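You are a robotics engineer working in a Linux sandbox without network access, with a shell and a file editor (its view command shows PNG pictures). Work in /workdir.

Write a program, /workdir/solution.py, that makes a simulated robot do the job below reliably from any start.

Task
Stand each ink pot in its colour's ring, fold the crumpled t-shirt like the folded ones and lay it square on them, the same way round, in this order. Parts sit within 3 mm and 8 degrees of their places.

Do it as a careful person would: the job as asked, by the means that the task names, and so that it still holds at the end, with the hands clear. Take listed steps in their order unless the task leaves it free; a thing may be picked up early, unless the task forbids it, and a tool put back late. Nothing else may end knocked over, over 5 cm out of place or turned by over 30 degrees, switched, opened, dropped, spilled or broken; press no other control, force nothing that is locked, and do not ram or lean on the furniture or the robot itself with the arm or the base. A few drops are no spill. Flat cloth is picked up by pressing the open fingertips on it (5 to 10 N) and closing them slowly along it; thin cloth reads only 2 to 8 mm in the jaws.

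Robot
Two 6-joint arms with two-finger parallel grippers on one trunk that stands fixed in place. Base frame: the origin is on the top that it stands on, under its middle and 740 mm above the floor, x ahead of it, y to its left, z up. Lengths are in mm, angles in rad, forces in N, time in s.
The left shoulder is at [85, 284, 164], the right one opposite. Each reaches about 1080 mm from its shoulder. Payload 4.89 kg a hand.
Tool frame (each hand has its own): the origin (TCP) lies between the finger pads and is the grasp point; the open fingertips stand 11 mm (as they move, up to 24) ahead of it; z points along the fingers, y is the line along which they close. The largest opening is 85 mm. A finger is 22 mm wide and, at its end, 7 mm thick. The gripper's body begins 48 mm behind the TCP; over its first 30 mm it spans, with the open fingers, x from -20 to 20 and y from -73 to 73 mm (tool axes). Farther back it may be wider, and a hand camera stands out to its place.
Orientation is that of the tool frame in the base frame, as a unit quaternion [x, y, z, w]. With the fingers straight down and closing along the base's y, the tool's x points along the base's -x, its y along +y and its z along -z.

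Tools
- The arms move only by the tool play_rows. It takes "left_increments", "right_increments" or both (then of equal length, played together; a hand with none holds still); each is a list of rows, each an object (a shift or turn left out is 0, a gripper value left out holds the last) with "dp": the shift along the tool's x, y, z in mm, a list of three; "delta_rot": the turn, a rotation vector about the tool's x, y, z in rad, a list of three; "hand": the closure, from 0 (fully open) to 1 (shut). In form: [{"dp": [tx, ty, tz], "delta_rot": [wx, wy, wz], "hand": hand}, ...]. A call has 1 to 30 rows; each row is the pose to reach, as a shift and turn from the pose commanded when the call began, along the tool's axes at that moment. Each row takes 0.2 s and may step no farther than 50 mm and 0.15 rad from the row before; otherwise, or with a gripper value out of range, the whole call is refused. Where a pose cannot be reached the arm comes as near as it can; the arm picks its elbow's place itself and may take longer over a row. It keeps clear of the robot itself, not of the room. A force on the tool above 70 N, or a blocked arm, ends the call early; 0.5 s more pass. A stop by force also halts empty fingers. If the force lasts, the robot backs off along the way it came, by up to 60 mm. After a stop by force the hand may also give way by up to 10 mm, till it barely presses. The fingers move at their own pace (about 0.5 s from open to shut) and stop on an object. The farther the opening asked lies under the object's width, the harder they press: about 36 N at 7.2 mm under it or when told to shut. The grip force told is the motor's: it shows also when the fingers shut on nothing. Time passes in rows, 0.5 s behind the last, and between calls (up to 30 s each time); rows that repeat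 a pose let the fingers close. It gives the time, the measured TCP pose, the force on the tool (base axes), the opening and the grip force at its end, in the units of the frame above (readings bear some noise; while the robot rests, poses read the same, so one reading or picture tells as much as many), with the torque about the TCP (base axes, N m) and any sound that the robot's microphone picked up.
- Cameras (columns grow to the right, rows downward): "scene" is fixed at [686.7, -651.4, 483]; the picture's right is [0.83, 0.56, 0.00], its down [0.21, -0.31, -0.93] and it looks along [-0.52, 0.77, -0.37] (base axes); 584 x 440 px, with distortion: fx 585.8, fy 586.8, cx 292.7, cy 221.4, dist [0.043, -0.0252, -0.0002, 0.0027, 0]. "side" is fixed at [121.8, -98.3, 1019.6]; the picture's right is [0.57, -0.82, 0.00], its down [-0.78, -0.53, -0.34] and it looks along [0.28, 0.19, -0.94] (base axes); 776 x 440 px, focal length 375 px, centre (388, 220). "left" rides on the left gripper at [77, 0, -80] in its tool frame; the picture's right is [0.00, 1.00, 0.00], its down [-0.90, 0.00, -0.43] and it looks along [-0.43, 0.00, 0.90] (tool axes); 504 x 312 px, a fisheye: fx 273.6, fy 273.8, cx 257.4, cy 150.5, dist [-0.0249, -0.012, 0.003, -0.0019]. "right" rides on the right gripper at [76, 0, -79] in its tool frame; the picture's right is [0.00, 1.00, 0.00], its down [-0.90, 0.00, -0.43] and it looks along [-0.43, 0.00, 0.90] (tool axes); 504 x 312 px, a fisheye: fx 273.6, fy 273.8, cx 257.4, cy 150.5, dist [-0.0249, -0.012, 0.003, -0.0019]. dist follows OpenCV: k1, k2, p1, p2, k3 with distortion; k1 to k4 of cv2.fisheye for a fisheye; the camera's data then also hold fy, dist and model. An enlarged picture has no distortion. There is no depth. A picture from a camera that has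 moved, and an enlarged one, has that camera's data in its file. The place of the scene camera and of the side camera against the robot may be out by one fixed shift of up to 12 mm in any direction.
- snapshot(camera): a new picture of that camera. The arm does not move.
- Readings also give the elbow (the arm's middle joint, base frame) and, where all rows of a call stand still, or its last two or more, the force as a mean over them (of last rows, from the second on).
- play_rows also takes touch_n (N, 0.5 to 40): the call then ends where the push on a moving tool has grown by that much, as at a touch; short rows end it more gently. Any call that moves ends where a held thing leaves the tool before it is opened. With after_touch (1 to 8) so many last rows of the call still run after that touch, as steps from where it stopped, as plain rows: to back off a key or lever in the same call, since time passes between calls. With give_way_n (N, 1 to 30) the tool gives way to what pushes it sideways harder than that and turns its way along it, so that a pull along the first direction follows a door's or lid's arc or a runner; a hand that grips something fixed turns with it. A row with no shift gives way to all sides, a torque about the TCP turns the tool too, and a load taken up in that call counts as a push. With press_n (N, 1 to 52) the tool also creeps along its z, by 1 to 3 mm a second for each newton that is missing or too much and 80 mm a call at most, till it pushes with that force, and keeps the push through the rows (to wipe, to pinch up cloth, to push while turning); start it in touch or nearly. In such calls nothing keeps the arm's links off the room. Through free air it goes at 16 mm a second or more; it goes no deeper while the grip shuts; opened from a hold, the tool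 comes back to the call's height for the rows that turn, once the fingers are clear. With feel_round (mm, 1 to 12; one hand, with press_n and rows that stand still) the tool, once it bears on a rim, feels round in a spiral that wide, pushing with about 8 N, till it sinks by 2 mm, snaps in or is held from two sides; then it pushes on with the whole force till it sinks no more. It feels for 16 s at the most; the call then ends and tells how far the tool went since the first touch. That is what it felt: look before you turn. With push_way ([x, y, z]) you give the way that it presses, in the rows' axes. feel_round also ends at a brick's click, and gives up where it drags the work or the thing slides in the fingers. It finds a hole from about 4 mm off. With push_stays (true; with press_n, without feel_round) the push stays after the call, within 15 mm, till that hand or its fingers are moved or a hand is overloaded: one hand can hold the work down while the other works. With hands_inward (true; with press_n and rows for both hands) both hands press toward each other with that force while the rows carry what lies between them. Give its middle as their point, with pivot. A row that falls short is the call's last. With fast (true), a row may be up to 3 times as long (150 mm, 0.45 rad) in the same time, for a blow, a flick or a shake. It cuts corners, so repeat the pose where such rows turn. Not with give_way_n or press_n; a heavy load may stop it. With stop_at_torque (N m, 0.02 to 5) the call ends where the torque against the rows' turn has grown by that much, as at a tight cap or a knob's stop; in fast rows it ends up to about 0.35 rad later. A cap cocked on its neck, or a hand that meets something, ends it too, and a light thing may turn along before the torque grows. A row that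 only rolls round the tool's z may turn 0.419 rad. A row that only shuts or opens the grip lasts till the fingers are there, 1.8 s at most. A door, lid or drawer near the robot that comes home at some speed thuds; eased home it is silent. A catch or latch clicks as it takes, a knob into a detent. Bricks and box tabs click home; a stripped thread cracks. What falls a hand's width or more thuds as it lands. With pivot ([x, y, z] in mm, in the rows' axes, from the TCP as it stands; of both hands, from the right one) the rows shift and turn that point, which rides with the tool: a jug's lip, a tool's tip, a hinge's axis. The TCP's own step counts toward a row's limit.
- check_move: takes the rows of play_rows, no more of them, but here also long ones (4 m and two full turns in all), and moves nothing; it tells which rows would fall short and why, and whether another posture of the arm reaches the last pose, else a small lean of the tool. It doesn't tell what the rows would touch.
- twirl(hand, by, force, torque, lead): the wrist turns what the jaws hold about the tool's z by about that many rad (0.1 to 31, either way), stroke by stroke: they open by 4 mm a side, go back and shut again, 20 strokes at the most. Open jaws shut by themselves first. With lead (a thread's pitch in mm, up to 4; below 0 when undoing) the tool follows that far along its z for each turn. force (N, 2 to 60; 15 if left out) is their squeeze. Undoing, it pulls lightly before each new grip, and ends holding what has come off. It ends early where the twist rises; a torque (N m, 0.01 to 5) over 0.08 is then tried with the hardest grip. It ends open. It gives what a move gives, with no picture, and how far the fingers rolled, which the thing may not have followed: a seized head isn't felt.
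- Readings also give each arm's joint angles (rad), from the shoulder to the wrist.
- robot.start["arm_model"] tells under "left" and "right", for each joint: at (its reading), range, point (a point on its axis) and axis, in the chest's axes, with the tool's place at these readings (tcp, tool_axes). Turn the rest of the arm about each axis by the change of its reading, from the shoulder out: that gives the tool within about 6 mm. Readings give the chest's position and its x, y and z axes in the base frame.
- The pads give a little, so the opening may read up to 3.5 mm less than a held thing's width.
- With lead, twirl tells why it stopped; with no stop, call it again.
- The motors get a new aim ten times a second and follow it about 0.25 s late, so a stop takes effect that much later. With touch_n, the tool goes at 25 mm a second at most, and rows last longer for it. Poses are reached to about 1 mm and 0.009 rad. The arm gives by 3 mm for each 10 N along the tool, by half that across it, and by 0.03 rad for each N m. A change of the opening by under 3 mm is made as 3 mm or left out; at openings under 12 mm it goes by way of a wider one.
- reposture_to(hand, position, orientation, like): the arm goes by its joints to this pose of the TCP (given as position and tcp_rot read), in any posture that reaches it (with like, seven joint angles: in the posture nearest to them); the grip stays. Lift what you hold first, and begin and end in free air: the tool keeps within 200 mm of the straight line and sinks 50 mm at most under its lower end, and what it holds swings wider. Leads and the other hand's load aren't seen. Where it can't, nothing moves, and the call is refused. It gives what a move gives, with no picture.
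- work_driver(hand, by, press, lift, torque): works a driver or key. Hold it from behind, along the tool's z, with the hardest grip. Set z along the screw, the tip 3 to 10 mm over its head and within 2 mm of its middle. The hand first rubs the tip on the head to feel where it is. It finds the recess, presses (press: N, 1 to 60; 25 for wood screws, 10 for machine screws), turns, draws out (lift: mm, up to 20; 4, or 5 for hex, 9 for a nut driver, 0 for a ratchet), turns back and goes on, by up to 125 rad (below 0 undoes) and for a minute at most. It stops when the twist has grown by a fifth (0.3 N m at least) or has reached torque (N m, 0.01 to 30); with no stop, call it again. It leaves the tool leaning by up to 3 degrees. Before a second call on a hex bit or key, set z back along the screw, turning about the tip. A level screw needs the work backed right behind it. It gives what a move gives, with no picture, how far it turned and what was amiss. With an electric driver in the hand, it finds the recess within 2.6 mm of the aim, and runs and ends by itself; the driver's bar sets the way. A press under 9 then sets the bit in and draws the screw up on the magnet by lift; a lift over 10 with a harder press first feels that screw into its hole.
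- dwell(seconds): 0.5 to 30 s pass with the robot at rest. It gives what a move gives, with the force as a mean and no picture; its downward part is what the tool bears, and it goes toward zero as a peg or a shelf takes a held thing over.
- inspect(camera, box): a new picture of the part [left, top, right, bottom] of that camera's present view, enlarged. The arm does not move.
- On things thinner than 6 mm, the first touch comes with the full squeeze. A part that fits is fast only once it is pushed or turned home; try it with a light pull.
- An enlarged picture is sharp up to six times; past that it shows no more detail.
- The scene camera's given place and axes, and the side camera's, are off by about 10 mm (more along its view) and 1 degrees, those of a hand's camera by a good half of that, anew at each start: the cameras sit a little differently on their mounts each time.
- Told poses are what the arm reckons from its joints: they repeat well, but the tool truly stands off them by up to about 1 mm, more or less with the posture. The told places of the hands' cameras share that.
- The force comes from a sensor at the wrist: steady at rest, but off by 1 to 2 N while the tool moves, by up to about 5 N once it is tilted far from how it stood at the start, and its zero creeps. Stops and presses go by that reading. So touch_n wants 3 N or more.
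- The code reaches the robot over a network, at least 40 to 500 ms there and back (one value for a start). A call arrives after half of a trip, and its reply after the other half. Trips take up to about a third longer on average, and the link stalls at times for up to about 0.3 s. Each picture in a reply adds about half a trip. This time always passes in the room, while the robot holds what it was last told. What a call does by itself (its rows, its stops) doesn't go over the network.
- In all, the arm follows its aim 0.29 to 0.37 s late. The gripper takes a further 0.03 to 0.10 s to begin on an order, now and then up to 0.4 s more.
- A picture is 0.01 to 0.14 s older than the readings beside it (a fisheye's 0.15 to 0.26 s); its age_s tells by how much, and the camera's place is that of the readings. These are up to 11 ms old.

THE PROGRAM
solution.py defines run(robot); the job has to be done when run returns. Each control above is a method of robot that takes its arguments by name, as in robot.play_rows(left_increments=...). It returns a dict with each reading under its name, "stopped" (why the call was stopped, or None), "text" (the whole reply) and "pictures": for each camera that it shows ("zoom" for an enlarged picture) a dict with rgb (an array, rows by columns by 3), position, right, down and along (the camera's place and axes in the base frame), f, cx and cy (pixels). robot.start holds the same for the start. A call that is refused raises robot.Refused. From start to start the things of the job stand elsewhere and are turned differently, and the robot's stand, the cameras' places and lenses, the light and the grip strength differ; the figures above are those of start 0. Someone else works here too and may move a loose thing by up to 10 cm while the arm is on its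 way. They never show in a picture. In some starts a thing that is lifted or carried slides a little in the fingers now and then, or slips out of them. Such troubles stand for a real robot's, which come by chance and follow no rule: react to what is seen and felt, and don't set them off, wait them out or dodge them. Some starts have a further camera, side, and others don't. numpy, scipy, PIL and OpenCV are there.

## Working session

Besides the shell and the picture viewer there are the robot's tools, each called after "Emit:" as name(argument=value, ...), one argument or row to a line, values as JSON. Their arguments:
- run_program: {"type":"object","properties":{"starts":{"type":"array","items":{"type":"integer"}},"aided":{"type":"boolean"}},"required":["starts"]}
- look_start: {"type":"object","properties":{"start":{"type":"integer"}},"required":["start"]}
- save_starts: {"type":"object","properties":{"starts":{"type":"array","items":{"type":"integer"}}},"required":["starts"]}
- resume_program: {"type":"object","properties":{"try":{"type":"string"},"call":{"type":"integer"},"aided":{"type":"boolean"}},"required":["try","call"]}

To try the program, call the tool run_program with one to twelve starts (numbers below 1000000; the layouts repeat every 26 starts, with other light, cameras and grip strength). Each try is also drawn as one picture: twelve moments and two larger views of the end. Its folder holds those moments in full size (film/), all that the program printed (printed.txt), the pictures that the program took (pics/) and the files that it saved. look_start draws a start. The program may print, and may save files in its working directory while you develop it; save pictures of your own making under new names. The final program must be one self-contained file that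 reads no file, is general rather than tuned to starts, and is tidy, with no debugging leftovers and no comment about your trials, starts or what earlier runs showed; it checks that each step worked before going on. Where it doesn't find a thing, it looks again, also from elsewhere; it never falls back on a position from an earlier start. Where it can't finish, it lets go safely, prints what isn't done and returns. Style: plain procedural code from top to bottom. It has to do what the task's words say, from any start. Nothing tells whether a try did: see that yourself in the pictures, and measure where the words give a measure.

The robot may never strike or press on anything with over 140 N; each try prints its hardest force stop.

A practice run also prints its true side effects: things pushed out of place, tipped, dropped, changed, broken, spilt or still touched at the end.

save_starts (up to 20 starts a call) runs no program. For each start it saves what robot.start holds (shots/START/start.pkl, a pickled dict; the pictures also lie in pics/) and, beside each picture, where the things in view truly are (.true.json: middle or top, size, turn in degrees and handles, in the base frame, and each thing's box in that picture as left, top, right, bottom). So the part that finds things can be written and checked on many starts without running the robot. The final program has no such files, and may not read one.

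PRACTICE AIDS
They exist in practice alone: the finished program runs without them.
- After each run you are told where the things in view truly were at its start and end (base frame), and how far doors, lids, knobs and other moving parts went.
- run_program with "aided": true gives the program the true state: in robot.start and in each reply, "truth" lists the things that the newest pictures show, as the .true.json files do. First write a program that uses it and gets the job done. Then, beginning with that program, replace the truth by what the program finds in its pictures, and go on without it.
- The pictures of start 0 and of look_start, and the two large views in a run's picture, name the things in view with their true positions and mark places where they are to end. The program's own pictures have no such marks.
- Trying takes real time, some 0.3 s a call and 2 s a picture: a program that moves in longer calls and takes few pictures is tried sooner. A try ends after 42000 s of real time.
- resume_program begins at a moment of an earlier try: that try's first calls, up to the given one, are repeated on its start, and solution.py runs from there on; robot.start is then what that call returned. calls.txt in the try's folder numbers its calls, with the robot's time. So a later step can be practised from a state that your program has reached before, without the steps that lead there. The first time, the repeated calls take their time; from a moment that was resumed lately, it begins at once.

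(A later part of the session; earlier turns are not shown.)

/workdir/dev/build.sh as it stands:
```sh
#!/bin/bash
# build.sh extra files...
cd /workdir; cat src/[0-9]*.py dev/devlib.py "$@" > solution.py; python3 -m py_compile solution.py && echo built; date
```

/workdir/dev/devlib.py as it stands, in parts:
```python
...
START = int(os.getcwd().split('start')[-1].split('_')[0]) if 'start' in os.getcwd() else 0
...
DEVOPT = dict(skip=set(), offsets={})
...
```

```bash
cd /workdir && cat src/50_pots.py
```

```text
# ---------------------------------------------------------------- the rack and the ink pots

RINGS, PITCH, RING, RACK_TOP = 5, 54., 24., 19.
POT_TOP, CAP, POT_RADIUS, SEAT = 49., 15.3, 16., 5.       # SEAT: how much higher a pot stands in its ring
POT_OPENING, GRIP_HEIGHT, CARRY_HEIGHT, LOOK_HEIGHT = 48., 42., 112., 125.
PALE, VIVID = 0.5, 0.9               # strengths of colour: wood passes for a pale orange, but not for a vivid one


def ring_places(rack):
    return place(rack, PITCH * (np.arange(RINGS) - (RINGS - 1) / 2), 0)[:, :2]


def find_rings(picture, rack, reach):
    """Ring number -> middle, for the rings that show well near where they are thought to be."""
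    fits = [fit_round(picture, ring, [(RING, RACK_TOP)], reach) for ring in ring_places(rack)]
    return {k: middle for k, (middle, share) in enumerate(fits) if share > 0.6}


def rack_through(rings, rack):
    """The rack's frame that best fits these rings; one ring only shifts it."""
    found, expected = np.array(list(rings.values())), ring_places(rack)[list(rings)]
    turn = 0. if len(rings) < 2 else wrap(heading(np.polyfit(list(rings), found, 1)[0]) - rack[2])
    return frame(found.mean(0) + spin(UP, turn)[:2, :2] @ (rack[:2] - expected.mean(0)), rack[2] + turn)


def calibrate(hand, sights, anchors):
    """Find how the hand's camera sits on its mount from pictures of the rings. sights: (picture, ring number -> middle);
    anchors: where the other hand found the rings. Returns the rings."""
    seen = [(picture, list(rings), project(picture, [at(middle, RACK_TOP) for middle in rings.values()])) for picture, rings in sights]
    known = sorted({k for _, numbers, _ in seen for k in numbers})

    def spots(mount):
        return [dict(zip(numbers, on_plane(mounted(picture, mount), pixels, RACK_TOP)[:, :2])) for picture, numbers, pixels in seen]

    def middles(views):
        return {k: np.mean([view[k] for view in views if k in view], 0) for k in known}

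    def misses(mount):
        views = spots(mount)
        mean = middles(views)
        return np.concatenate([view[k] - mean[k] for view in views for k in view] + [0.2 * (mean[k] - anchors[k]) for k in mean if k in anchors]
                              + [0.4 * mount / [5, 5, 5, 0.6, 0.6, 0.6]])

    fit = optimize.least_squares(misses, STATE['mount'][hand], loss='soft_l1', f_scale=0.7)
    log('mount', hand, fit.x[:3], fit.x[3:] * 10, 'rms x10', 10 * np.std(fit.fun[:-6]), [len(numbers) for _, numbers, _ in seen])  # DEV
    STATE['mount'][hand] = fit.x
    return middles(spots(fit.x))


def study_rack(hand, rack, anchors):
    """Look at the rings from three sides, which places them and shows how the camera sits. Returns the rings and the pictures."""
    tag('rack' + hand[0])  # DEV
    sights = []
    for turn, ranges in ((0, (400, 500, 600)), (70, (220, 320, 450, 580)), (-70, (220, 320, 450, 580)), (35, (300, 450)), (-35, (300, 450))):
        views = [viewpoint(hand, rack, outward(hand, rack) + turn, away, 12) for away in ranges]
        views = [view for cost, view in views if cost < 90]
        if len(sights) == 3 or not views:
            continue
        travel_alone(hand, views[0], opening=OPENING)
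        picture = take(hand)
        rings = find_rings(picture, rack, 18)
        if len(rings) > 2:
            sights.append((picture, rings))
            rack = rack if anchors else rack_through(rings, rack)
    if len(sights) < (1 if anchors else 2):
        return {}, []
    return calibrate(hand, sights, anchors), [mounted(picture, STATE['mount'][hand]) for picture, _ in sights]


def hues(picture, rgb, vivid):
    """The colours in part of a picture: those this vivid lie on the unit circle, greys in its middle. Also tells what is darker than the top."""
    all_tints, all_lights = tints(picture['rgb'])
    bare = bare_mask(all_tints, picture['clear'] > 0)
    bare = bare if bare.any() else ~bare
    tint, light = tints(rgb, 0.7)
    away = tint - np.median(all_tints[bare], 0) - [0.2, 0.1]
    return away / np.maximum(np.linalg.norm(away, axis=2, keepdims=True), vivid), light < np.median(all_lights[bare]) - 0.25


def ring_colour(pictures, ring):
    offsets = np.arange(-30., 31)
    band = abs(np.hypot(offsets[:, None], offsets) - (RING - 3)) < 1
    views = [(picture, *plan_view(picture, frame(ring, 0), offsets, offsets, RACK_TOP)) for picture in pictures]
    colour = np.median(np.vstack([hues(picture, rgb, PALE)[0][band & seen] for picture, rgb, seen in views]), 0)
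    return unit(colour) * (np.linalg.norm(colour) > 0.7)


def coloured(picture, colour, middle, offsets, z, vivid):
    """Where the picture, laid onto the level z about `middle`, shows this colour, and where it shows anything."""
    rgb, seen = plan_view(picture, frame(middle, 0), offsets, offsets, z)
    hue, dark = hues(picture, rgb, vivid if colour.any() else PALE)
    return seen & (np.linalg.norm(hue - colour, axis=2) < 0.42 - 0.17 * (not colour.any())) & (dark | colour.any()), seen


def on_rack(points):
    return outside(points, STATE['rack'], RACK_HALF) < 8


def find_pot(picture, colour, near, reach, fallen=False):
    """Where a pot of this colour stands within `reach` of a place, or None: on the table, or `fallen` onto the rack."""
    level = 12. * fallen
    offsets = np.arange(-reach - 20., reach + 20, 2)
    grid = place(frame(near, 0), offsets[:, None], offsets[None])[..., :2]
    possible = (on_rack(grid) == fallen) & (on_table(grid) > -10) & (np.linalg.norm(grid, axis=2) > 60)
    best = 0.2 if fallen else 0.55, None
    for vivid in (VIVID,) if fallen else (VIVID, PALE):
        like = coloured(picture, colour, near, offsets, POT_TOP + level, vivid)[0]
        labels, _ = ndimage.label(possible & (cv2.filter2D(like.astype(np.float32), -1, disc(6) / disc(6).sum()) > 0.8))
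        for k in 1 + np.argsort(-np.bincount(labels.ravel())[1:])[:5]:
            # The cap is the end of the patch that lies farthest from the camera.
            patch = grid[labels == k]
            away = np.linalg.norm(patch - picture['position'][:2], axis=1)
            middle, agreed = fit_round(picture, patch[away > away.max() - 10].mean(0), [(CAP, POT_TOP + level), (POT_RADIUS, level)], 9)
            if agreed > best[0] and on_rack(middle) == fallen:
                best = agreed, middle
        if best[1] is not None:
            break
    return best[1]


def stands_in_ring(picture, colour, ring):
    """Whether a cap of this colour shows over the ring, in a picture taken from the side."""
    offsets = np.arange(-24., 25)
    like, seen = coloured(picture, colour, ring, offsets, POT_TOP + SEAT, VIVID)
    cap = seen & (np.hypot(offsets[:, None], offsets) < CAP - 3)
    log('  in ring?', 100 * like[cap].sum() / max(cap.sum(), 1))  # DEV
    return cap.sum() > 100 and like[cap].mean() > 0.55


def over_ring(ring, R):
    """The pose from which the camera sees the ring past the pot in the hand."""
    return at(ring - 85 * max(R[2, 0], 0) * unit(R[:2, 0]), LOOK_HEIGHT + 10), R


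def plan_pot(pot, ring, neighbours, hands):
    """The cost, the hand, and its rotations at the pot and at the ring, that leave most room to the fingers and the arm.
    There is no rotation at the ring for a pot that is first stood on a free spot: one that is hard to get at, or may lean."""
    options = []
    yaws = np.arange(0, 360, 10)
    at_ring = STATE['rack'][2] + np.array([0, 20, -20, 40, -40, 180, 160, 200, 140, 220])
    for hand in hands:
        for pitch in (0, 18, -18, -32, -45, -56):
            costs = []
            for spot, turns in ((pot, yaws), (ring, at_ring)):
                R = np.array([down(yaw, pitch) for yaw in turns])
                stops = [[at(spot, z)] * len(R) for z in (GRIP_HEIGHT, LOOK_HEIGHT)] + [[over_ring(ring, r)[0] for r in R]] * (spot is ring)
                room = np.min([room_alone(hand, np.array(p), R) for p in stops], axis=0)
                costs.append(crowding(room) + abs(wrap(turns - outward(hand, spot))) ** 2 / 1500 + abs(pitch) + 12 * (hand != hands[0]))
            for n, yaw in enumerate(yaws):
                fingers = [frame(pot + side * (POT_OPENING / 2 + 7) * direction(yaw + 90), yaw) for side in (1, -1)]
                gap = min((outside(neighbours[:, :2], F, [11 + abs(pitch) / 3, 7]) - neighbours[:, 2]).min() for F in fingers)
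                costs[0][n] += max(18 - gap, 0) ** 2 / 3
            total = costs[0][:, None] + costs[1] + abs(wrap(yaws[:, None] - at_ring)) / 20 + abs(wrap(2 * (at_ring - at_ring[0]))) / 10
            i, j = np.unravel_index(total.argmin(), total.shape)
            options.append((costs[0].min() + 200, hand, down(yaws[costs[0].argmin()], pitch), None))
            if not on_rack(pot):
                options.append((total.min(), hand, down(yaws[i], pitch), down(at_ring[j], pitch)))
    log('pot plan', [(o[0], o[1][0], np.degrees(np.arcsin(o[2][2, 0])), o[3] is not None) for o in sorted(options, key=lambda o: o[0])[:3]])  # DEV
    return min(options, key=lambda option: option[0])


def neighbours_of(k, pots, heap):
    """What the fingers must keep off near pot k, as x, y and radius."""
    others = [at(pot, POT_RADIUS) for n, pot in pots.items() if n != k and pot is not None]
    if on_rack(pots[k]):
        rack = [at(ring, POT_RADIUS) for ring in ring_places(STATE['rack']) if distance(ring, pots[k]) > RING]
    else:
        rack = place(STATE['rack'], *np.meshgrid(np.arange(-130, 131, 20), (-22, 22)), 4.).reshape(-1, 3)
    return np.vstack([rack, np.c_[heap, np.full(len(heap), 4.)]] + others)


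def search_pots(hands, colours, pots):
    """Look about the rack, from place after place, till the pots whose places are not known are found."""
    tag('search')  # DEV
    for u, v in ((0, 0), (0, 170), (0, -170), (-170, 100), (170, 100), (-170, -100), (170, -100)):
        if all(pot is not None for pot in pots.values()):
            return
        target = place(STATE['rack'], u, v)
        cost, view, hand = min(((*viewpoint(hand, target, outward(hand, target), 400, 12), hand) for hand in hands), key=lambda o: o[0])
        if cost < 90:
            travel_alone(hand, view, opening=OPENING)
            picture = take(hand)
            for fallen in (False, True):
                pots.update({k: find_pot(picture, colours[k], target, 350, fallen) for k in pots if pots[k] is None})


def pick_pot(k, hands, colours, pots, heap):
    """Close in on pot k, looking again on the way, and grip it. Returns the hand and its rotation for the ring, or None."""
    tag('pot')  # DEV
    cost, hand, R, R_ring = plan_pot(pots[k], ring_places(STATE['rack'])[k], neighbours_of(k, pots, heap), hands)
    if cost > 500:
        raise GiveUp('an ink pot is out of reach')
    fallen = bool(on_rack(pots[k]))
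    grip = GRIP_HEIGHT + 10 * fallen
    opening = POT_OPENING + 14 * fallen
    travel_alone(hand, (at(pots[k], LOOK_HEIGHT + 20 * fallen), R), CARRY_HEIGHT, opening)
    for height in (grip + 40 + 10 * fallen, grip):
        picture, expected = take(hand), pots[k]
        picture['clear'] = finger_mask(picture, width(hand))           # this close, the pot is in front of the rest of the robot
        pots[k] = find_pot(picture, colours[k], expected, 130, fallen)
        log('pot', k, pots[k], 'truth', dev_pot(pots[k]))  # DEV
        if pots[k] is None or distance(pots[k], expected) > 15:
            move({hand: [(at(pose(hand)[0], LOOK_HEIGHT), R)]})
            return None
        over, there = (at(pots[k], pose(hand)[0][2]), R), (at(pots[k], height), R)
        why = move({hand: [over, there, there]}, 30) if height > grip else move({hand: [over, there]}, 14, touch_n=6)
        if why:
            break
    if not why:
        jaws([hand], 0)
    if why or abs(width(hand) - 2 * POT_RADIUS) > 3.5 + 5 * fallen:
        leave_pot(hand)
        return None
    return hand, R_ring


def holds_pot(hand):
    return width(hand) > POT_RADIUS


def leave_pot(hand):
    p, R = pose(hand)
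    move({hand: [(p, R), (at(p, max(p[2], LOOK_HEIGHT)), R)]}, openings={hand: max(POT_OPENING, width(hand))})


def load(hand):
    """The force (N) and the torque (N mm) on the tool."""
    return np.array([STATE['reading'][hand + '_force'], 1000 * np.array(STATE['reading'][hand + '_torque'])])


def lower_into(hand, aim, R):
    """Lower the held pot till it bears. Where that is on the rim, step away from the side that bears it. Returns whether it went in."""
    seated, free = GRIP_HEIGHT + SEAT, load(hand)
    for step in range(7):
        move({hand: [(at(aim, pose(hand)[0][2] + 5 * (step > 0)), R), (at(aim, seated - 8), R)]}, 14, touch_n=6)
        p = pose(hand)[0]
        if not holds_pot(hand) or not 8 < p[2] - seated < 26:
            return holds_pot(hand) and p[2] - seated <= 8
        play({hand: [(p - 2.5 * UP, R)] * 3})
        force, torque = load(hand) - free
        log('   bears', force, torque, 'at', (np.cross(UP, torque) - GRIP_HEIGHT * force)[:2] / force[2])  # DEV
        aim = aim - 1.3 * unit((np.cross(UP, torque) - GRIP_HEIGHT * force)[:2])
    return False


def seat_pot(hand, k, colour, R):
    """Carry the held pot to ring k and lower it in. Returns whether it went in; the fingers stay shut."""
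    tag('ring')  # DEV
    for _ in range(3):
        ring = ring_places(STATE['rack'])[k]
        travel_alone(hand, over_ring(ring, R), CARRY_HEIGHT)
        if not holds_pot(hand):
            return False
        picture = take(hand)
        ring, agreed = fit_round(picture, ring, [(RING, RACK_TOP)], 6)
        log('ring', k, ring, 'expected', ring_places(STATE['rack'])[k], 'colour off x10', 10 * np.linalg.norm(ring_colour([picture], ring) - colour))  # DEV
        if agreed > 0.5 and np.linalg.norm(ring_colour([picture], ring) - colour) < 0.5:
            STATE['rack'] = rack_through({k: ring}, STATE['rack'])
            ring = ring + dev_offset(k)  # DEV
            return holds_pot(hand) and lower_into(hand, ring, R)
        refind_rack(hand)
    return False


def refind_rack(hand):
    """The rack is not where it was: find it from higher up."""
    tag('rack')  # DEV
    old = STATE['rack']
    travel_alone(hand, viewpoint(hand, old, outward(hand, old), 420, 15)[1], CARRY_HEIGHT)
    picture = take(hand)
    bare, seen, _ = overview([picture])
    rack = find_rack(ndimage.binary_fill_holes(closed(seen & ~bare & (on_table(MAP) > 12), 3)), bare)
    for guess in [old] if rack is None else [frame(rack, old[2] + wrap(2 * (rack[2] - old[2])) / 2), old]:
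        rings = find_rings(picture, guess, 16)
        if rings:
            STATE['rack'] = rack_through(rings, guess)
            return


def put_pot_down(hand, neighbours):
    """Stand the held pot on a free spot beside the rack. Returns the spot."""
    p, R = pose(hand)
    spots = place(STATE['rack'], *np.meshgrid(np.arange(-200, 201, 25), (-150, -120, -90, 90, 120, 150)), CARRY_HEIGHT).reshape(-1, 3)
    gaps = (np.linalg.norm(spots[:, None, :2] - neighbours[:, :2], axis=2) - neighbours[:, 2]).min(1)
    room = np.min([room_alone(hand, spots, np.tile(R, (len(spots), 1, 1))), gaps - 30, on_table(spots) - 40], axis=0)
    spot = spots[np.argmin(crowding(room) + np.linalg.norm(spots - p, axis=1) / 10)]
    travel_alone(hand, (spot, R), CARRY_HEIGHT)
    if holds_pot(hand):
        move({hand: [(at(spot, GRIP_HEIGHT - 14), R)]}, 14, touch_n=5)
    return spot[:2]


def check_pots(hands, colours):
    """The numbers of the rings in which the right pot is seen to stand."""
    tag('check')  # DEV
    standing = set()
    for side in (1, -1):
        target = place(STATE['rack'], 0, side * 200)
        cost, view, hand = min(((*viewpoint(hand, target, STATE['rack'][2] + turn, 360, 9), hand) for hand in hands for turn in (0, 180)), key=lambda o: o[0])
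        if cost < 90 and len(standing) < RINGS:
            travel_alone(hand, view, opening=OPENING)
            picture = take(hand)
            standing |= {k for k, ring in enumerate(ring_places(STATE['rack'])) if stands_in_ring(picture, colours[k], ring)}
    return standing


def move_pots(hands, colours, pots, heap):
    """Bring these pots (ring number -> place, or None) to their rings."""
    for _ in range(3 * len(pots) + 3):
        search_pots(hands, colours, pots)
        found = {k: pot for k, pot in pots.items() if pot is not None}
        if not found:
            return
        k = max(found, key=lambda k: 200 * on_rack(pots[k]) + min([distance(pots[k], pots[n]) for n in found if n != k] + [200]))
        standing = [pots.get(n, ring) for n, ring in enumerate(ring_places(STATE['rack'])) if n != k]
        STATE['blocks'] = [(STATE['rack'], RACK_HALF, RACK_TOP)] + [(frame(pot, 0), 12., POT_TOP + SEAT) for pot in standing if pot is not None]
        grip = pick_pot(k, hands, colours, pots, heap)
        if grip is None:
            continue
        hand, R = grip
        if R is not None and seat_pot(hand, k, colours[k], R):
            del pots[k]
        else:
            spot = put_pot_down(hand, neighbours_of(k, pots, heap)) if holds_pot(hand) else None
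            pots[k] = spot if holds_pot(hand) else None
        leave_pot(hand)


def stand_pots(pictures, rack, heap):
    """Stand each pot in the ring of its colour."""
    hands, anchors, close = [], {}, []
    for hand in sorted(HANDS, key=lambda hand: distance(rack, FOOT[hand])):
        rings, views = study_rack(hand, rack, anchors)
        if rings and not anchors:
            anchors, rack = rings, rack_through(rings, rack)
        hands, close = hands + [hand] * (len(views) > 1), close + views
    if not anchors:
        raise GiveUp('the rings of the rack were not found')
    STATE['rack'] = rack
    colours = [ring_colour(close, ring) for ring in ring_places(rack)]
    pots = dict.fromkeys(range(RINGS))
    for picture in close + [mounted(picture, STATE['mount'][picture['hand']]) for picture in pictures]:
        pots.update({k: find_pot(picture, colours[k], rack, 400) for k in pots if pots[k] is None})
    log('colours x10', [10 * c for c in colours], 'pots', pots)  # DEV
    if dev_skip('pots'): return  # DEV
    for _ in range(2):
        move_pots(hands, colours, pots, heap)
        pots = dict.fromkeys(set(range(RINGS)) - check_pots(hands, colours))
        if not pots:
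            return
    raise GiveUp(f'{len(pots)} of the ink pots could not be stood in their rings')
```

```bash
cd /workdir && cat src/80_shirt.py; ls runs | tail -5
```

```text
# ---------------------------------------------------------------- handling the shirt

PILE_TOP = 42.


def holds_cloth(hand):
    return width(hand) > 0.8


def pinch(tracks, patch, opening, press=None):
    """Pinch the cloth where the two tracks begin, unless it no longer lies as `patch` says. Thin edges are taken by height; a stack is
    pressed with `press` N, so that all of its plies come. Returns hand -> poses along the tracks, or None if the cloth is not held."""
    cost, plan = plan_grips(tracks)
    log('plan', cost, plan and {h: [np.r_[p, 57 * R[:2, 2]].round().astype(int).tolist() for p, R in (v[0], v[-1])] for h, v in plan.items()})  # DEV
    plan and why_room(rows_through(plan, {hand: poses[0] for hand, poses in plan.items()}))  # DEV
    if plan is None or room_of(plan) < TIGHT:
        raise GiveUp('the arms have no room to work the t-shirt where it lies')
    grips = {hand: poses[0] for hand, poses in plan.items()}
    if travel({hand: raised(grip, 50) for hand, grip in grips.items()}, 100, dict.fromkeys(HANDS, opening)):
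        return None
    # After a fresh look that this check asked for, the look counts.
    STATE['looked again'] = not STATE['looked again'] and has_moved('left', patch, grips['left'][0])
    if STATE['looked again']:
        return None
    for deeper in (0., 1.5):
        if press:
            move({hand: [raised(grip, 12)] for hand, grip in grips.items()}, 25)
            play({hand: [pose(hand)] * 5 for hand in grips}, {hand: [None] * 4 + [0] for hand in grips}, press_n=press + deeper)
        else:
            play({hand: [raised(grip, z - deeper) for z in (25, 10, 5, 0, 1.5)] for hand, grip in grips.items()}, {hand: [None] * 4 + [0] for hand in grips})
        grips = {hand: grip for hand, grip in grips.items() if not holds_cloth(hand)}
        if not grips:
            return plan
        move({hand: [raised(grip, 30)] for hand, grip in grips.items()}, openings=dict.fromkeys(grips, opening + 8))
    let_go(opening)
    return None


def follow(plan, part, step=45., **options):
    """Carry the cloth along part of a plan. Returns whether both hands got there and still hold it."""
    why = move({hand: poses[part] for hand, poses in plan.items()}, step, **options)
    return not why and all(holds_cloth(hand) for hand in HANDS)


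def let_go(opening=38.):
    jaws(HANDS, opening)
    move({hand: [raised(pose(hand), 35)] for hand in HANDS})


def set_down():
    """After a mishap: lower whatever is still held onto the table, and let go of it."""
    for hand in filter(holds_cloth, HANDS):
        move({hand: [(at(pose(hand)[0], min(pose(hand)[0][2], 110)), pose(hand)[1])]}, 40)
    let_go()


def swing_down(patch, pinches, F):
    """Take the heap by its sleeves, and swing it down face down with the hem in the open."""
    plan = pinch(sleeve_tracks(pinches, F), patch, 48)
    if plan is None:
        return False
    swing = len(SWING) - 1
    done = follow(plan, slice(1, -swing))
    dev_scene('hang')  # DEV
    done = done and follow(plan, slice(-swing, None), 149, fast=True)
    let_go(45) if done else set_down()
    return done


def lay_flat(patch, F, flat):
    plan = pinch(hem_tracks(hem_corners(patch, F), flat), patch, 34)
    if plan is None:
        return False
    done = follow(plan, slice(1, None))
    let_go(40) if done else set_down()
    return done


def fold(tracks, patch, opening, step, press=None):
    plan = pinch(tracks, patch, opening, press)
    if plan is None:
        return False
    done = follow(plan, slice(1, None), step)
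    let_go(opening) if done else set_down()
    return done


def look_at_pile(near):
    """The pile's frame and half sides. It and the rack are then kept clear of."""
    tag('pile')  # DEV
    for attempt in range(3):
        patch = look_at_cloth(near, outward('left', near) + 45 * attempt, 165 + 50 * attempt, PILE_TOP - 4, keep_off=[])
        near, half = find_pile(patch)
        if patch['area'] > 0.88 * 4 * half.prod() and patch['plain'] > 0.9:
            STATE['blocks'] = [(STATE['rack'], RACK_HALF, POT_TOP + SEAT), (near, half, PILE_TOP)]
            return near, half
    raise GiveUp('the pile is not to be seen clearly')


def look_at_shirt(F, u):
    return look_at_cloth(place(F, u, 0), F[2], 255)


def lies_flat(patch, F, hem):
    """Whether the shirt shows its whole length, and its whole width below the sleeves."""
    q = local(F, patch['points'])
    edges = np.array([extent(q, 1, u) for u in hem + np.arange(40, 221, 30)])
    log('   flat? hem', hem, 'edges', edges.T, 'printed', print_area(patch))  # DEV
    return abs(hem + LENGTH) < 25 and abs(abs(edges) - BODY).max() < 22


def spread_shirt(heap, pile, half):
    """Turn the heap into a shirt that lies flat on its face. Returns its patch and its frame."""
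    for attempt in range(5):
        tag('heap')  # DEV
        patch = look_at_cloth(heap, outward('left', heap) + 45 * attempt, 255 if attempt else 190, 8.)
        heap, pinches = patch['points'].mean(0), find_sleeves(patch['outline'])
        if pinches is None:
            continue
        where, flat = choose_places(pinches, pile, half, PILE_TOP)
        dev_keep(swung=where, flat=flat, pile=pile, half=half)  # DEV
        if not swing_down(patch, pinches, where):
            continue
        for _ in range(5):
            tag('flat' if where is flat else 'swung')  # DEV
            patch = look_at_shirt(where, 0)
            heap = patch['points'].mean(0)
            if where is flat:
                F, hem = shirt_frame(patch, flat)
                if print_area(patch) > 300:
                    break
                if lies_flat(patch, F, hem):
                    return patch, F
            if lay_flat(patch, where, flat):
                where = flat
    raise GiveUp('the t-shirt could not be spread out')


def fold_side(patch, F, side, line):
    """Fold one side in at `line` from the middle. Returns the new patch and frame."""
    tag('side')  # DEV
    for _ in range(4):
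        holds = side_holds(patch, F, side, line)
        log('holds', holds)  # DEV
        fold(side_tracks(F, side, holds, line), patch, 34, 30)
        patch = look_at_shirt(F, -LENGTH / 2)
        F, _ = shirt_frame(patch, F, (1,))
        if (side * local(F, patch['points'])[:, 1]).max() < line + 30:
            return patch, F
    raise GiveUp('a side of the t-shirt could not be folded in')


def fold_in_half(patch, F, length):
    """Fold the hem up, so that this length is left. Returns the new patch."""
    tag('half')  # DEV
    for _ in range(4):
        F, hem = shirt_frame(patch, F)
        dev_keep(F=F, hem=hem, patch=patch)  # DEV
        done = fold(half_tracks(F, hem, -length), patch, 38, 40, 7)
        patch = look_at_cloth(place(F, -length / 2, 0), F[2], 170, 12.) if done else look_at_shirt(F, -LENGTH / 2)
        log('packet', local(F, patch['points']).min(0), local(F, patch['points']).max(0))  # DEV
        if np.ptp(local(F, patch['points'])[:, 0]) < length + 40:
            return patch, F
    raise GiveUp('the t-shirt could not be folded in half')


def lay_on_pile(patch, F, pile, half):
    tag('packet')  # DEV
    for _ in range(4):
        q = local(F, patch['points'])
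        middle = extent(q, 1, q[:, 0].min() + 40, 20).mean()
        creases = [place(F, edge_at(q, 0, 0, middle + side * np.arange(40, 75, 5)), middle + side * HOLD) for side in (1, -1)]
        dev_keep(F=F, patch=patch, creases=creases)  # DEV
        plan = pinch(packet_tracks(frame_between(*creases), pile, half, PILE_TOP), patch, 48, 7)
        if plan is not None:
            if not follow(plan, slice(1, None), 40):
                raise GiveUp('the folded t-shirt was lost on its way to the pile')
            let_go(48)
            return
        patch = look_at_cloth(patch['points'].mean(0), F[2], 230, 12.)
    raise GiveUp('the folded t-shirt could not be picked up')


def fold_shirt(heap, pile):
    pile, half = look_at_pile(pile)
    patch, F = spread_shirt(heap, pile, half)
    for side in (1, -1):
        patch, F = fold_side(patch, F, side, half[1])
    pile, half = look_at_pile(pile)
    patch, F = fold_in_half(patch, F, 2 * half[0])
    lay_on_pile(patch, F, pile, half)
    tag('end')  # DEV
    q = local(pile, look_at_cloth(pile, pile[2], 175, PILE_TOP + 8, keep_off=[])['points'])
    log('end', q.min(0), q.max(0), half); dev_end(pile)  # DEV
    if (abs(q) - half).max() > 25:
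        raise GiveUp('the folded t-shirt does not lie square on the pile')
030_start23
030_start6
031_start0
031_start26
031_start52
```

```bash
cd /workdir && cat > dev/b32.py <<'EOF'
DEVOPT['end'] = True
if START == 34: DEVOPT['offsets'] = {0: (2.2, 0), 2: (0, 2.2), 3: (-2.5, -2.5)}
if START == 31: DEVOPT['offsets'] = {1: (0, -3.5), 4: (-2., 0)}
EOF
dev/build.sh dev/b32.py
```

```text
built
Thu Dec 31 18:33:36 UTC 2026
```

Emit:
run_program(
  starts=[34,31,35,29],
  aided=true,
)

```text
start 34: the program ran to its end; ended at 471 s after 205 calls; force stops 0; side effects: none; picture: runs/032_start34/film.png
truly, at the start (base frame, mm): red ink pot middle [405.0, -16.0, 25.0], turned -22.0 degrees; orange ink pot middle [158.0, -113.0, 25.0], turned -178.0 degrees; green ink pot middle [417.0, -95.0, 25.0], turned 125.0 degrees; teal ink pot middle [509.0, -17.0, 25.0], turned 164.0 degrees; black ink pot middle [304.0, -36.0, 25.0], turned -127.0 degrees; crumpled cream t-shirt middle [341.0, 282.0, 21.0], its own corners (two of the hem, then the upper outer ends) [[382.0, 277.0, 2.0], [393.0, 299.0, 2.0], [324.0, 377.0, 1.0], [452.0, 202.0, 1.0]], the middle of its top edge [344.0, 233.0, 1.0], 28% lying open; ink pot rack middle [377.0, -175.0, 10.0], turned 90.0 degrees
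truly, at the end (base frame, mm): red ink pot middle [487.0, -178.0, 30.0], turned -32.0 degrees; orange ink pot middle [433.0, -179.0, 30.0], turned 143.0 degrees; green ink pot middle [380.0, -178.0, 30.0], turned 116.0 degrees; teal ink pot middle [326.0, -178.0, 30.0], turned 154.0 degrees; black ink pot middle [271.0, -177.0, 30.0], turned -66.0 degrees; crumpled cream t-shirt middle [388.0, 619.0, 57.0], its own corners (two of the hem, then the upper outer ends) [[289.0, 567.0, 54.0], [277.0, 713.0, 50.0], [381.0, 674.0, 58.0], [375.0, 574.0, 58.0]], the middle of its top edge [281.0, 603.0, 49.0], 26% lying open; folded cream t-shirt middle [362.0, 615.0, 31.0], turned 91.0 degrees; folded cream t-shirt middle [352.0, 611.0, 10.0], turned 89.0 degrees
solution.py:989: RuntimeWarning: divide by zero encountered in divide
  log('   bears', force, torque, 'at', (np.cross(UP, torque) - GRIP_HEIGHT * force)[:2] / force[2])  # DEV
Stopped: row 1 steps farther than a row can; nothing moved. Not done: fold the t-shirt and lay it on the pile.

start 31: the program ran to its end; ended at 875 s after 547 calls; force stops 0; side effects: none; picture: runs/032_start31/film.png
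truly, at the start (base frame, mm): red ink pot middle [252.0, -57.0, 25.0], turned 11.0 degrees; orange ink pot middle [484.0, -25.0, 25.0], turned -135.0 degrees; green ink pot middle [374.0, -8.0, 25.0], turned 110.0 degrees; teal ink pot middle [410.0, -102.0, 25.0], turned 11.0 degrees; black ink pot middle [133.0, -18.0, 25.0], turned -158.0 degrees; crumpled cream t-shirt middle [310.0, 234.0, 21.0], its own corners (two of the hem, then the upper outer ends) [[350.0, 222.0, 3.0], [364.0, 241.0, 2.0], [311.0, 330.0, 1.0], [405.0, 136.0, 2.0]], the middle of its top edge [305.0, 186.0, 1.0], 28% lying open; ink pot rack middle [327.0, -225.0, 10.0], turned 90.0 degrees
truly, at the end (base frame, mm): red ink pot middle [436.0, -224.0, 30.0], turned -8.0 degrees; orange ink pot middle [484.0, -25.0, 25.0], turned -135.0 degrees; green ink pot middle [327.0, -225.0, 30.0], turned 90.0 degrees; teal ink pot middle [273.0, -225.0, 30.0], turned 10.0 degrees; black ink pot middle [268.0, -143.0, 25.0], turned 123.0 degrees; crumpled cream t-shirt middle [310.0, 234.0, 21.0], its own corners (two of the hem, then the upper outer ends) [[350.0, 222.0, 3.0], [364.0, 241.0, 2.0], [311.0, 330.0, 1.0], [405.0, 136.0, 2.0]], the middle of its top edge [305.0, 186.0, 1.0], 28% lying open; folded cream t-shirt middle [312.0, 565.0, 31.0], turned 91.0 degrees; folded cream t-shirt middle [302.0, 561.0, 10.0], turned 89.0 degrees; ink pot rack middle [327.0, -225.0, 10.0], turned 90.0 degrees
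Stopped: 2 of the ink pots could not be stood in their rings. Not done: stand the ink pots in their rings; fold the t-shirt and lay it on the pile.

start 35: the program ran to its end; ended at 201 s after 170 calls; force stops 0; side effects: none; picture: runs/032_start35/film.png
truly, at the start (base frame, mm): red ink pot middle [373.0, 37.0, 25.0], turned 105.0 degrees; orange ink pot middle [162.0, 128.0, 25.0], turned -120.0 degrees; green ink pot middle [309.0, -90.0, 25.0], turned -115.0 degrees; teal ink pot middle [435.0, -20.0, 25.0], turned -130.0 degrees; black ink pot middle [291.0, -23.0, 25.0], turned -70.0 degrees; crumpled cream t-shirt middle [471.0, 140.0, 21.0], its own corners (two of the hem, then the upper outer ends) [[492.0, 104.0, 2.0], [515.0, 108.0, 2.0], [537.0, 210.0, 1.0], [474.0, 4.0, 1.0]], the middle of its top edge [434.0, 108.0, 1.0], 28% lying open; folded cream t-shirt middle [761.0, 462.0, 31.0], turned 46.0 degrees; folded cream t-shirt middle [751.0, 466.0, 10.0], turned 44.0 degrees; ink pot rack middle [214.0, -107.0, 10.0], turned 45.0 degrees
truly, at the end (base frame, mm): red ink pot middle [373.0, 37.0, 25.0], turned 105.0 degrees; orange ink pot middle [162.0, 128.0, 25.0], turned -120.0 degrees; green ink pot middle [309.0, -90.0, 25.0], turned -115.0 degrees; teal ink pot middle [435.0, -20.0, 25.0], turned -130.0 degrees; black ink pot middle [291.0, -23.0, 25.0], turned -70.0 degrees; crumpled cream t-shirt middle [471.0, 140.0, 21.0], its own corners (two of the hem, then the upper outer ends) [[492.0, 104.0, 2.0], [515.0, 108.0, 2.0], [537.0, 210.0, 1.0], [474.0, 4.0, 1.0]], the middle of its top edge [434.0, 108.0, 1.0], 28% lying open; ink pot rack middle [214.0, -107.0, 10.0], turned 45.0 degrees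; folded cream t-shirt middle [761.0, 462.0, 31.0], turned 46.0 degrees; folded cream t-shirt middle [751.0, 466.0, 10.0], turned 44.0 degrees
Stopped: 5 of the ink pots could not be stood in their rings. Not done: stand the ink pots in their rings; fold the t-shirt and lay it on the pile.

start 29: the program ran to its end; ended at 330 s after 138 calls; force stops 0; side effects: none; picture: runs/032_start29/film.png
truly, at the start (base frame, mm): red ink pot middle [134.0, -288.0, 25.0], turned 131.0 degrees; orange ink pot middle [215.0, -76.0, 25.0], turned -28.0 degrees; green ink pot middle [212.0, -233.0, 25.0], turned 115.0 degrees; teal ink pot middle [407.0, -151.0, 25.0], turned -24.0 degrees; black ink pot middle [262.0, -157.0, 25.0], turned 43.0 degrees; crumpled cream t-shirt middle [311.0, 59.0, 21.0], its own corners (two of the hem, then the upper outer ends) [[350.0, 45.0, 3.0], [366.0, 63.0, 2.0], [316.0, 155.0, 1.0], [401.0, -44.0, 2.0]], the middle of its top edge [303.0, 10.0, 1.0], 29% lying open; ink pot rack middle [327.0, -325.0, 10.0], turned 90.0 degrees
truly, at the end (base frame, mm): red ink pot middle [435.0, -324.0, 30.0], turned 31.0 degrees; orange ink pot middle [380.0, -325.0, 30.0], turned -78.0 degrees; green ink pot middle [327.0, -326.0, 30.0], turned 115.0 degrees; teal ink pot middle [273.0, -326.0, 30.0], turned -23.0 degrees; black ink pot middle [219.0, -325.0, 30.0], turned 44.0 degrees; crumpled cream t-shirt middle [325.0, 476.0, 56.0], its own corners (two of the hem, then the upper outer ends) [[278.0, 406.0, 43.0], [271.0, 561.0, 12.0], [313.0, 550.0, 53.0], [274.0, 369.0, 41.0]], the middle of its top edge [203.0, 470.0, 43.0], 32% lying open; folded cream t-shirt middle [312.0, 465.0, 31.0], turned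 91.0 degrees; folded cream t-shirt middle [302.0, 461.0, 10.0], turned 89.0 degrees; ink pot rack middle [327.0, -325.0, 10.0], turned 90.0 degrees
Stopped: the folded t-shirt does not lie square on the pile. Not done: fold the t-shirt and lay it on the pile.
```

```bash
cd /workdir && cat dev/fl.sh; ls runs/032_start31; head -c 9000 runs/032_start31/log.txt
```

```text
#!/bin/bash
# fl.sh logfile: the gist
grep -v "^  #\|round\|travel room\|   frame\|pic my\|in ring\|^pot \|^ring\|TRUTH\|KEPT\|^rack\|^patches" $1 | cut -c1-${W:-200}
calls.txt
film
film.png
log.txt
my
pics
printed.txt
solution.py
   travel room 92.0
  #1 t=2.4 real=8 rows=8  l:[404, 400, 484] e=1 F=[0.6, -1.3, 0.2]  w=85.3 r:[375, -180, 485] e=0 F=[-0.9, -0.7, -0.5]  w=85.3  
  pic my/001_survey call 2
  pic my/002_survey call 3
rack [0.9, [324.0, -228.0, 176.0]]
patches [[-0.7, 303.4, 223.0, np.True_, 341.8], [-0.8, 299.8, 577.1, np.True_, 330.4]]
edges [[0.0, 520.0], [90.0, 776.0]] walls [[180.0, 235.0], [90.0, 776.0]]
   travel room 81.8
  #4 t=6.8 real=27 rows=7  l:[510, 585, 260] e=1 F=[0.0, 0.0, 0.3]  w=85.3 r:[369, -196, 304] e=1 F=[-0.3, 0.3, 0.2]  w=85.3  
  pic my/003_rackr call 5
   round [437.2, -228.5] grow -3.5 share 100.0
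   round [382.5, -228.4] grow 0.0 share 100.0
   round [328.1, -228.3] grow -3.6 share 100.0
   round [273.7, -228.3] grow -6.0 share 100.0
   round [219.2, -228.1] grow -3.9 share 100.0
   travel room 51.4
  #6 t=9.7 real=37 rows=9  l:[511, 585, 260] e=1 F=[0.5, 0.0, 0.1]  w=85.3 r:[312, -175, 124] e=1 F=[0.9, 1.1, 0.7]  w=85.3  
  pic my/004_rackr call 7
   round [439.1, -226.2] grow 2.8 share 100.0
   round [383.7, -226.2] grow 4.4 share 100.0
   round [328.8, -226.1] grow 1.7 share 100.0
   round [274.1, -226.0] grow -0.1 share 100.0
   round [219.5, -226.0] grow 0.5 share 100.0
   travel room 61.1
  #8 t=14.3 real=52 rows=18  l:[511, 583, 260] e=1 F=[0.0, 0.1, 0.0]  w=85.3 r:[376, -258, 124] e=0 F=[-1.5, -0.1, -1.1]  w=85.3  
  pic my/005_rackr call 9
   round [436.0, -225.2] grow 1.0 share 71.7
   round [380.9, -225.3] grow 3.6 share 100.0
   round [326.1, -225.3] grow 2.3 share 100.0
   round [271.0, -225.3] grow 1.6 share 96.7
   round [237.4, -235.2] grow -2.9 share 6.7
mount right [-1.6, -1.3, 3.1] [-5.8, -1.0, -1.6] rms x10 0.8 [5, 5, 4]
   travel room 36.0
  #10 t=19.2 real=67 rows=18  l:[289, -130, 294] e=3 F=[0.0, 0.1, -1.6]  w=85.3 r:[428, -728, 262] e=2 F=[0.0, 0.5, 0.7]  w=85.3  
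  pic my/006_rackl call 11
   round [431.2, -222.1] grow -12.1 share 100.0
   round [384.7, -213.9] grow 9.9 share 38.3
   round [324.7, -222.2] grow -11.2 share 100.0
   round [271.4, -222.2] grow -12.3 share 100.0
   round [217.8, -222.2] grow -13.0 share 100.0
   travel room 36.5
  #12 t=22.3 real=76 rows=10  l:[384, -222, 124] e=1 F=[-0.1, -0.6, 0.5]  w=85.3 r:[428, -728, 260] e=1 F=[0.3, -0.8, -0.3]  w=85.3  
  pic my/007_rackl call 13
   round [431.0, -225.9] grow -8.2 share 100.0
   round [377.8, -225.6] grow -5.6 share 100.0
   round [324.7, -225.5] grow -7.1 share 100.0
   round [271.2, -225.3] grow -6.0 share 70.0
   round [235.7, -229.0] grow 5.4 share 16.7
   travel room 35.5
  #14 t=24.4 real=82 rows=5  l:[375, -255, 204] e=1 F=[0.0, -0.3, 0.3]  w=85.3 r:[428, -728, 260] e=1 F=[0.0, -0.2, -0.1]  w=85.3  
  pic my/008_rackl call 15
   round [431.1, -224.3] grow -9.1 share 100.0
   round [377.5, -224.2] grow -5.0 share 100.0
   round [324.1, -224.2] grow -5.9 share 100.0
   round [270.3, -224.2] grow -6.3 share 100.0
   round [230.0, -231.9] grow 9.8 share 41.7
mount left [-1.1, 0.1, -2.7] [-1.3, -1.8, 0.3] rms x10 1.2 [4, 4, 4]
   round [253.2, -57.7] grow -8.2 share 100.0
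   round [132.6, -17.6] grow -13.4 share 98.3
   round [411.2, -100.9] grow -16.6 share 93.3
   round [132.6, -17.6] grow -13.4 share 98.3
   round [374.7, -6.8] grow -12.0 share 95.0
colours x10 [[9.9, -1.3], [0.0, -0.0], [-5.5, -8.3], [-10.0, 0.4], [0.0, -0.0]] pots {0: [253.2, -57.7], 1: [132.6, -17.6], 2: [374.7, -6.8], 3: [411.2, -100.9], 4: [132.6, -17.6]}
pot plan [[2.7, 'r', 0.0, True], [28.8, 'l', 0.0, True], [38.7, 'r', -18.0, True]]
   travel room 40.5
  #16 t=31.2 real=103 rows=21  l:[507, 584, 259] e=4 F=[0.7, -0.1, 0.3]  w=85.3 r:[248, -58, 127] e=5 F=[0.0, -0.6, -0.3]  w=48.1  
  pic my/009_pot call 17
   round [252.9, -57.7] grow -7.0 share 80.0
pot 0 [252.9, -57.7] truth [-0.9, 0.7]
  #18 t=33.0 real=110 rows=4  r:[253, -58, 82] e=1 F=[-0.3, 0.3, 0.5]  w=48.1  
  pic my/010_pot call 19
pot 0 None truth None
  #20 t=34.2 real=115 rows=1  r:[252, -58, 125] e=1 F=[0.0, 0.3, -0.2]  w=48.1  
   travel room 54.6
  #21 t=36.2 real=120 rows=6  l:[511, 585, 260] e=1 F=[-0.2, -0.1, -0.2]  w=85.3 r:[374, -192, 304] e=1 F=[0.2, 0.9, -0.5]  w=85.3  
  pic my/011_search call 22
   round [289.1, -2.1] grow -9.4 share 93.3
pot plan [[38.4, 'r', 18.0, True], [54.2, 'r', -18.0, True], [66.4, 'r', 32.0, True]]
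   travel room 90.2
  #23 t=38.4 real=128 rows=5  l:[511, 585, 260] e=1 F=[-0.3, 0.1, -0.4]  w=85.3 r:[411, -102, 124] e=1 F=[-0.9, 0.1, 0.0]  w=48.1  
  pic my/012_pot call 24
   round [410.9, -101.7] grow -6.8 share 91.7
pot 3 [410.9, -101.7] truth [-0.9, -0.3]
  #25 t=40.2 real=134 rows=4  r:[411, -102, 82] e=0 F=[-0.6, -0.7, 0.8]  w=48.1  
  pic my/013_pot call 26
   round [410.6, -101.9] grow -7.0 share 96.7
pot 3 [410.6, -101.9] truth [-0.6, -0.1]
  #27 t=43.0 real=142 rows=4 {'touch_n': 6} r:[410, -102, 42] e=1 F=[-1.0, 0.0, 0.2] [-0.02, -0.16, 0.02] w=48.1  
  #28 t=44.8 real=148 rows=1  r:[410, -102, 43] e=0 F=[-0.4, -0.2, 0.3]  w=31.7  
   travel room 74.9
  #29 t=46.8 real=155 rows=6  l:[511, 584, 260] e=1 F=[0.0, 0.2, -0.7]  w=85.3 r:[300, -225, 135] e=0 F=[-0.4, 0.2, -0.5]  w=31.7  
  pic my/014_ring call 30
   round [273.3, -225.3] grow -4.9 share 100.0
ring 3 [273.3, -225.3] expected [273.7, -225.2] colour off x10 0.2
  #31 t=52.7 real=177 rows=9 {'touch_n': 6} r:[274, -225, 48] e=9 F=[-0.9, -0.7, 1.1] [0.1, -0.18, 0.0] w=31.7 stopped in row 9 (right hand): the force on the tool changed by as much as was a 
  #32 t=54.3 real=183 rows=3  r:[273, -226, 125] e=1 F=[-1.2, -0.5, -0.5]  w=47.6  
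pot plan [[2.6, 'r', 0.0, True], [28.5, 'l', 0.0, True], [38.6, 'r', -18.0, True]]
   travel room 48.3
  #33 t=56.2 real=189 rows=5  l:[511, 584, 260] e=0 F=[-0.1, 0.4, -0.5]  w=85.3 r:[289, -2, 124] e=1 F=[-0.8, -0.5, -0.2]  w=47.6  
  pic my/015_pot call 34
   round [289.2, -0.9] grow -6.5 share 78.3
pot 0 [289.2, -0.9] truth [-0.2, -0.1]
  #35 t=58.0 real=196 rows=4  r:[290, -1, 82] e=1 F=[0.1, -0.2, 0.6]  w=47.6  
  pic my/016_pot call 36
   round [289.6, -1.7] grow -7.0 share 80.0
pot 0 [289.6, -1.7] truth [-0.6, 0.7]
  #37 t=60.9 real=206 rows=4 {'touch_n': 6} r:[289, -2, 42] e=0 F=[-0.2, 0.0, 1.3] [0.01, -0.02, 0.03] w=47.6  
  #38 t=62.0 real=210 rows=1  r:[289, -1, 42] e=0 F=[-0.1, 0.3, 0.8]  w=31.7  
   travel room 48.3
  #39 t=64.5 real=221 rows=8  l:[511, 584, 260] e=0 F=[0.4, 0.1, -0.3]  w=85.3 r:[435, -226, 136] e=1 F=[0.0, 0.1, -0.2]  w=31.7  
  pic my/017_ring call 40
   round [435.2, -225.1] grow -3.4 share 98.3
ring 0 [435.2, -225.1] expected [435.3, -225.5] colour off x10 0.3
  #41 t=69.6 real=245 rows=8 {'touch_n': 6} r:[436, -225, 47] e=8 F=[-0.6, -0.1, 1.9] [-0.04, -0.1, 0.02] w=31.7 stopped in row 8 (right hand): the force on the tool changed by as much as was a 
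  #42 t=71.2 real=251 rows=3  r:[436, -224, 125] e=1 F=[0.2, 0.0, -0.4]  w=48.9  
pot plan [[8.0, 'r', 0.0, True], [30.6, 'l', 0.0, True], [38.6, 'r', 18.0, True]]
   travel room 61.3
  #43 t=73.1 real=257 rows=5  l:[511, 584, 260] e=0 F=[0.3, 0.1, -0.2]  w=85.3 r:[374, -7, 126] e=1 F=[0.5, -0.2, 1.4]  w=48.9  
  pic my/018_pot call 44
   round [374.2, -7.1] grow -4.7 share 100.0
pot 2 [374.2, -7.1] truth [-0.2, -0.9]
  #45 t=74.8 real=264 rows=4  r:[374, -7, 82] e=0 F=[-0.4, -0.2, 0.6]  w=48.9  
  pic my/019_pot call 46
   round [374.4, -7.9] grow -5.1 share 100.0
pot 2 [374.4, -7.9] truth [-0.4, -0.1]
  #47 t=77.6 real=274 rows=4 {'touch_n': 6} r:[374, -8, 42] e=0 F=[-0.4, -0.6, 0.7] [0.1, -0.05, 0.02] w=48.9  
  #48 t=79.4 real=281 rows=1  r:[374, -8, 42] e=0 F=[-0.5, -0.7, 0.6]  w=32.0  
   travel room 27.4
  #49 t=81.6 real=290 rows=7  l:[511, 584, 260] e=0 F=[0.1, 0.1, -0.6]  w=85.3 r:[326, -226, 135] e=1 F=[0.0, -0.5, -0.2]  w=32.0  
  pic my/020_ring call 50
   round [327.2, -225.4] grow -3.1 share 90.0
ring 2 [327.2, -225.4] expected [327.2, -225.0] colour off x10 0.1
  #51 t=86.6 real=313 rows=8 {'touch_n': 6} r:[328, -225, 47] e=8 F=[-0.2, -0.3, 1.3] [0.04, -0.11, 0.01] w=32.0 stopped in row 8 (right hand): the force on the tool changed by as much as was a 
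  #52 t=88.2 real=319 rows=3  r:[327, -225, 125] e=0 F=[-0.5, 0.2, 0.4]  w=47.6  
pot plan [[47.1, 'r', 0.0, True], [73.2, 'r', 18.0, True], [79.4, 'r', -18.0, True]]
   travel room 25.7
  #53 t=90.5 real=325 rows=7  l:[511, 584, 260] e=0 F=[0.1, 0.3, -0.7]  w=85.3 r:[132, -18, 126] e=1 F=[0.8, -0.6, 0.4]  w=47.6  
  pic my/021_pot call 54
   round [133.1, -18.4] grow -5.8 share 93.3
pot 1 [133.1, -18.4] truth [-0.1, 0.4]
  #55 t=92.3 real=332 rows=4  r:[133, -19, 82] e=1 F=[-0.6, -0.1, 0.7]  w=47.6  
  pic my/022_pot call 56
   round [133.0, -18.7] grow -6.9 share 93.3
pot 1 [133.0, -18.7] truth [-0.0, 0.7]
  #57 t=95.1 real=344 rows=4 {'touch_n': 6} r:[133, -18, 42] e=1 F=[0.2, -0.4, 0.8] [0.08, 0.01, 0.01] w=47.6  
  #58 t=97.0 real=350 rows=1  r:[133, -18, 42] e=0 F=[-0.1, 0.0, 0.7]  w=32.0  
   travel room 25.7
  #59 t=99.5 real=360 rows=9  l:[512, 584, 260] e=1 F=[0.1, 0.0, 0.0]  w=85.3 r:[382, -225, 134] e=1 F=[-0.3, 0.4, 0.2]  w=32.0  
  pic my/023_ring call 60
   round [381.7, -225.3] grow -
```

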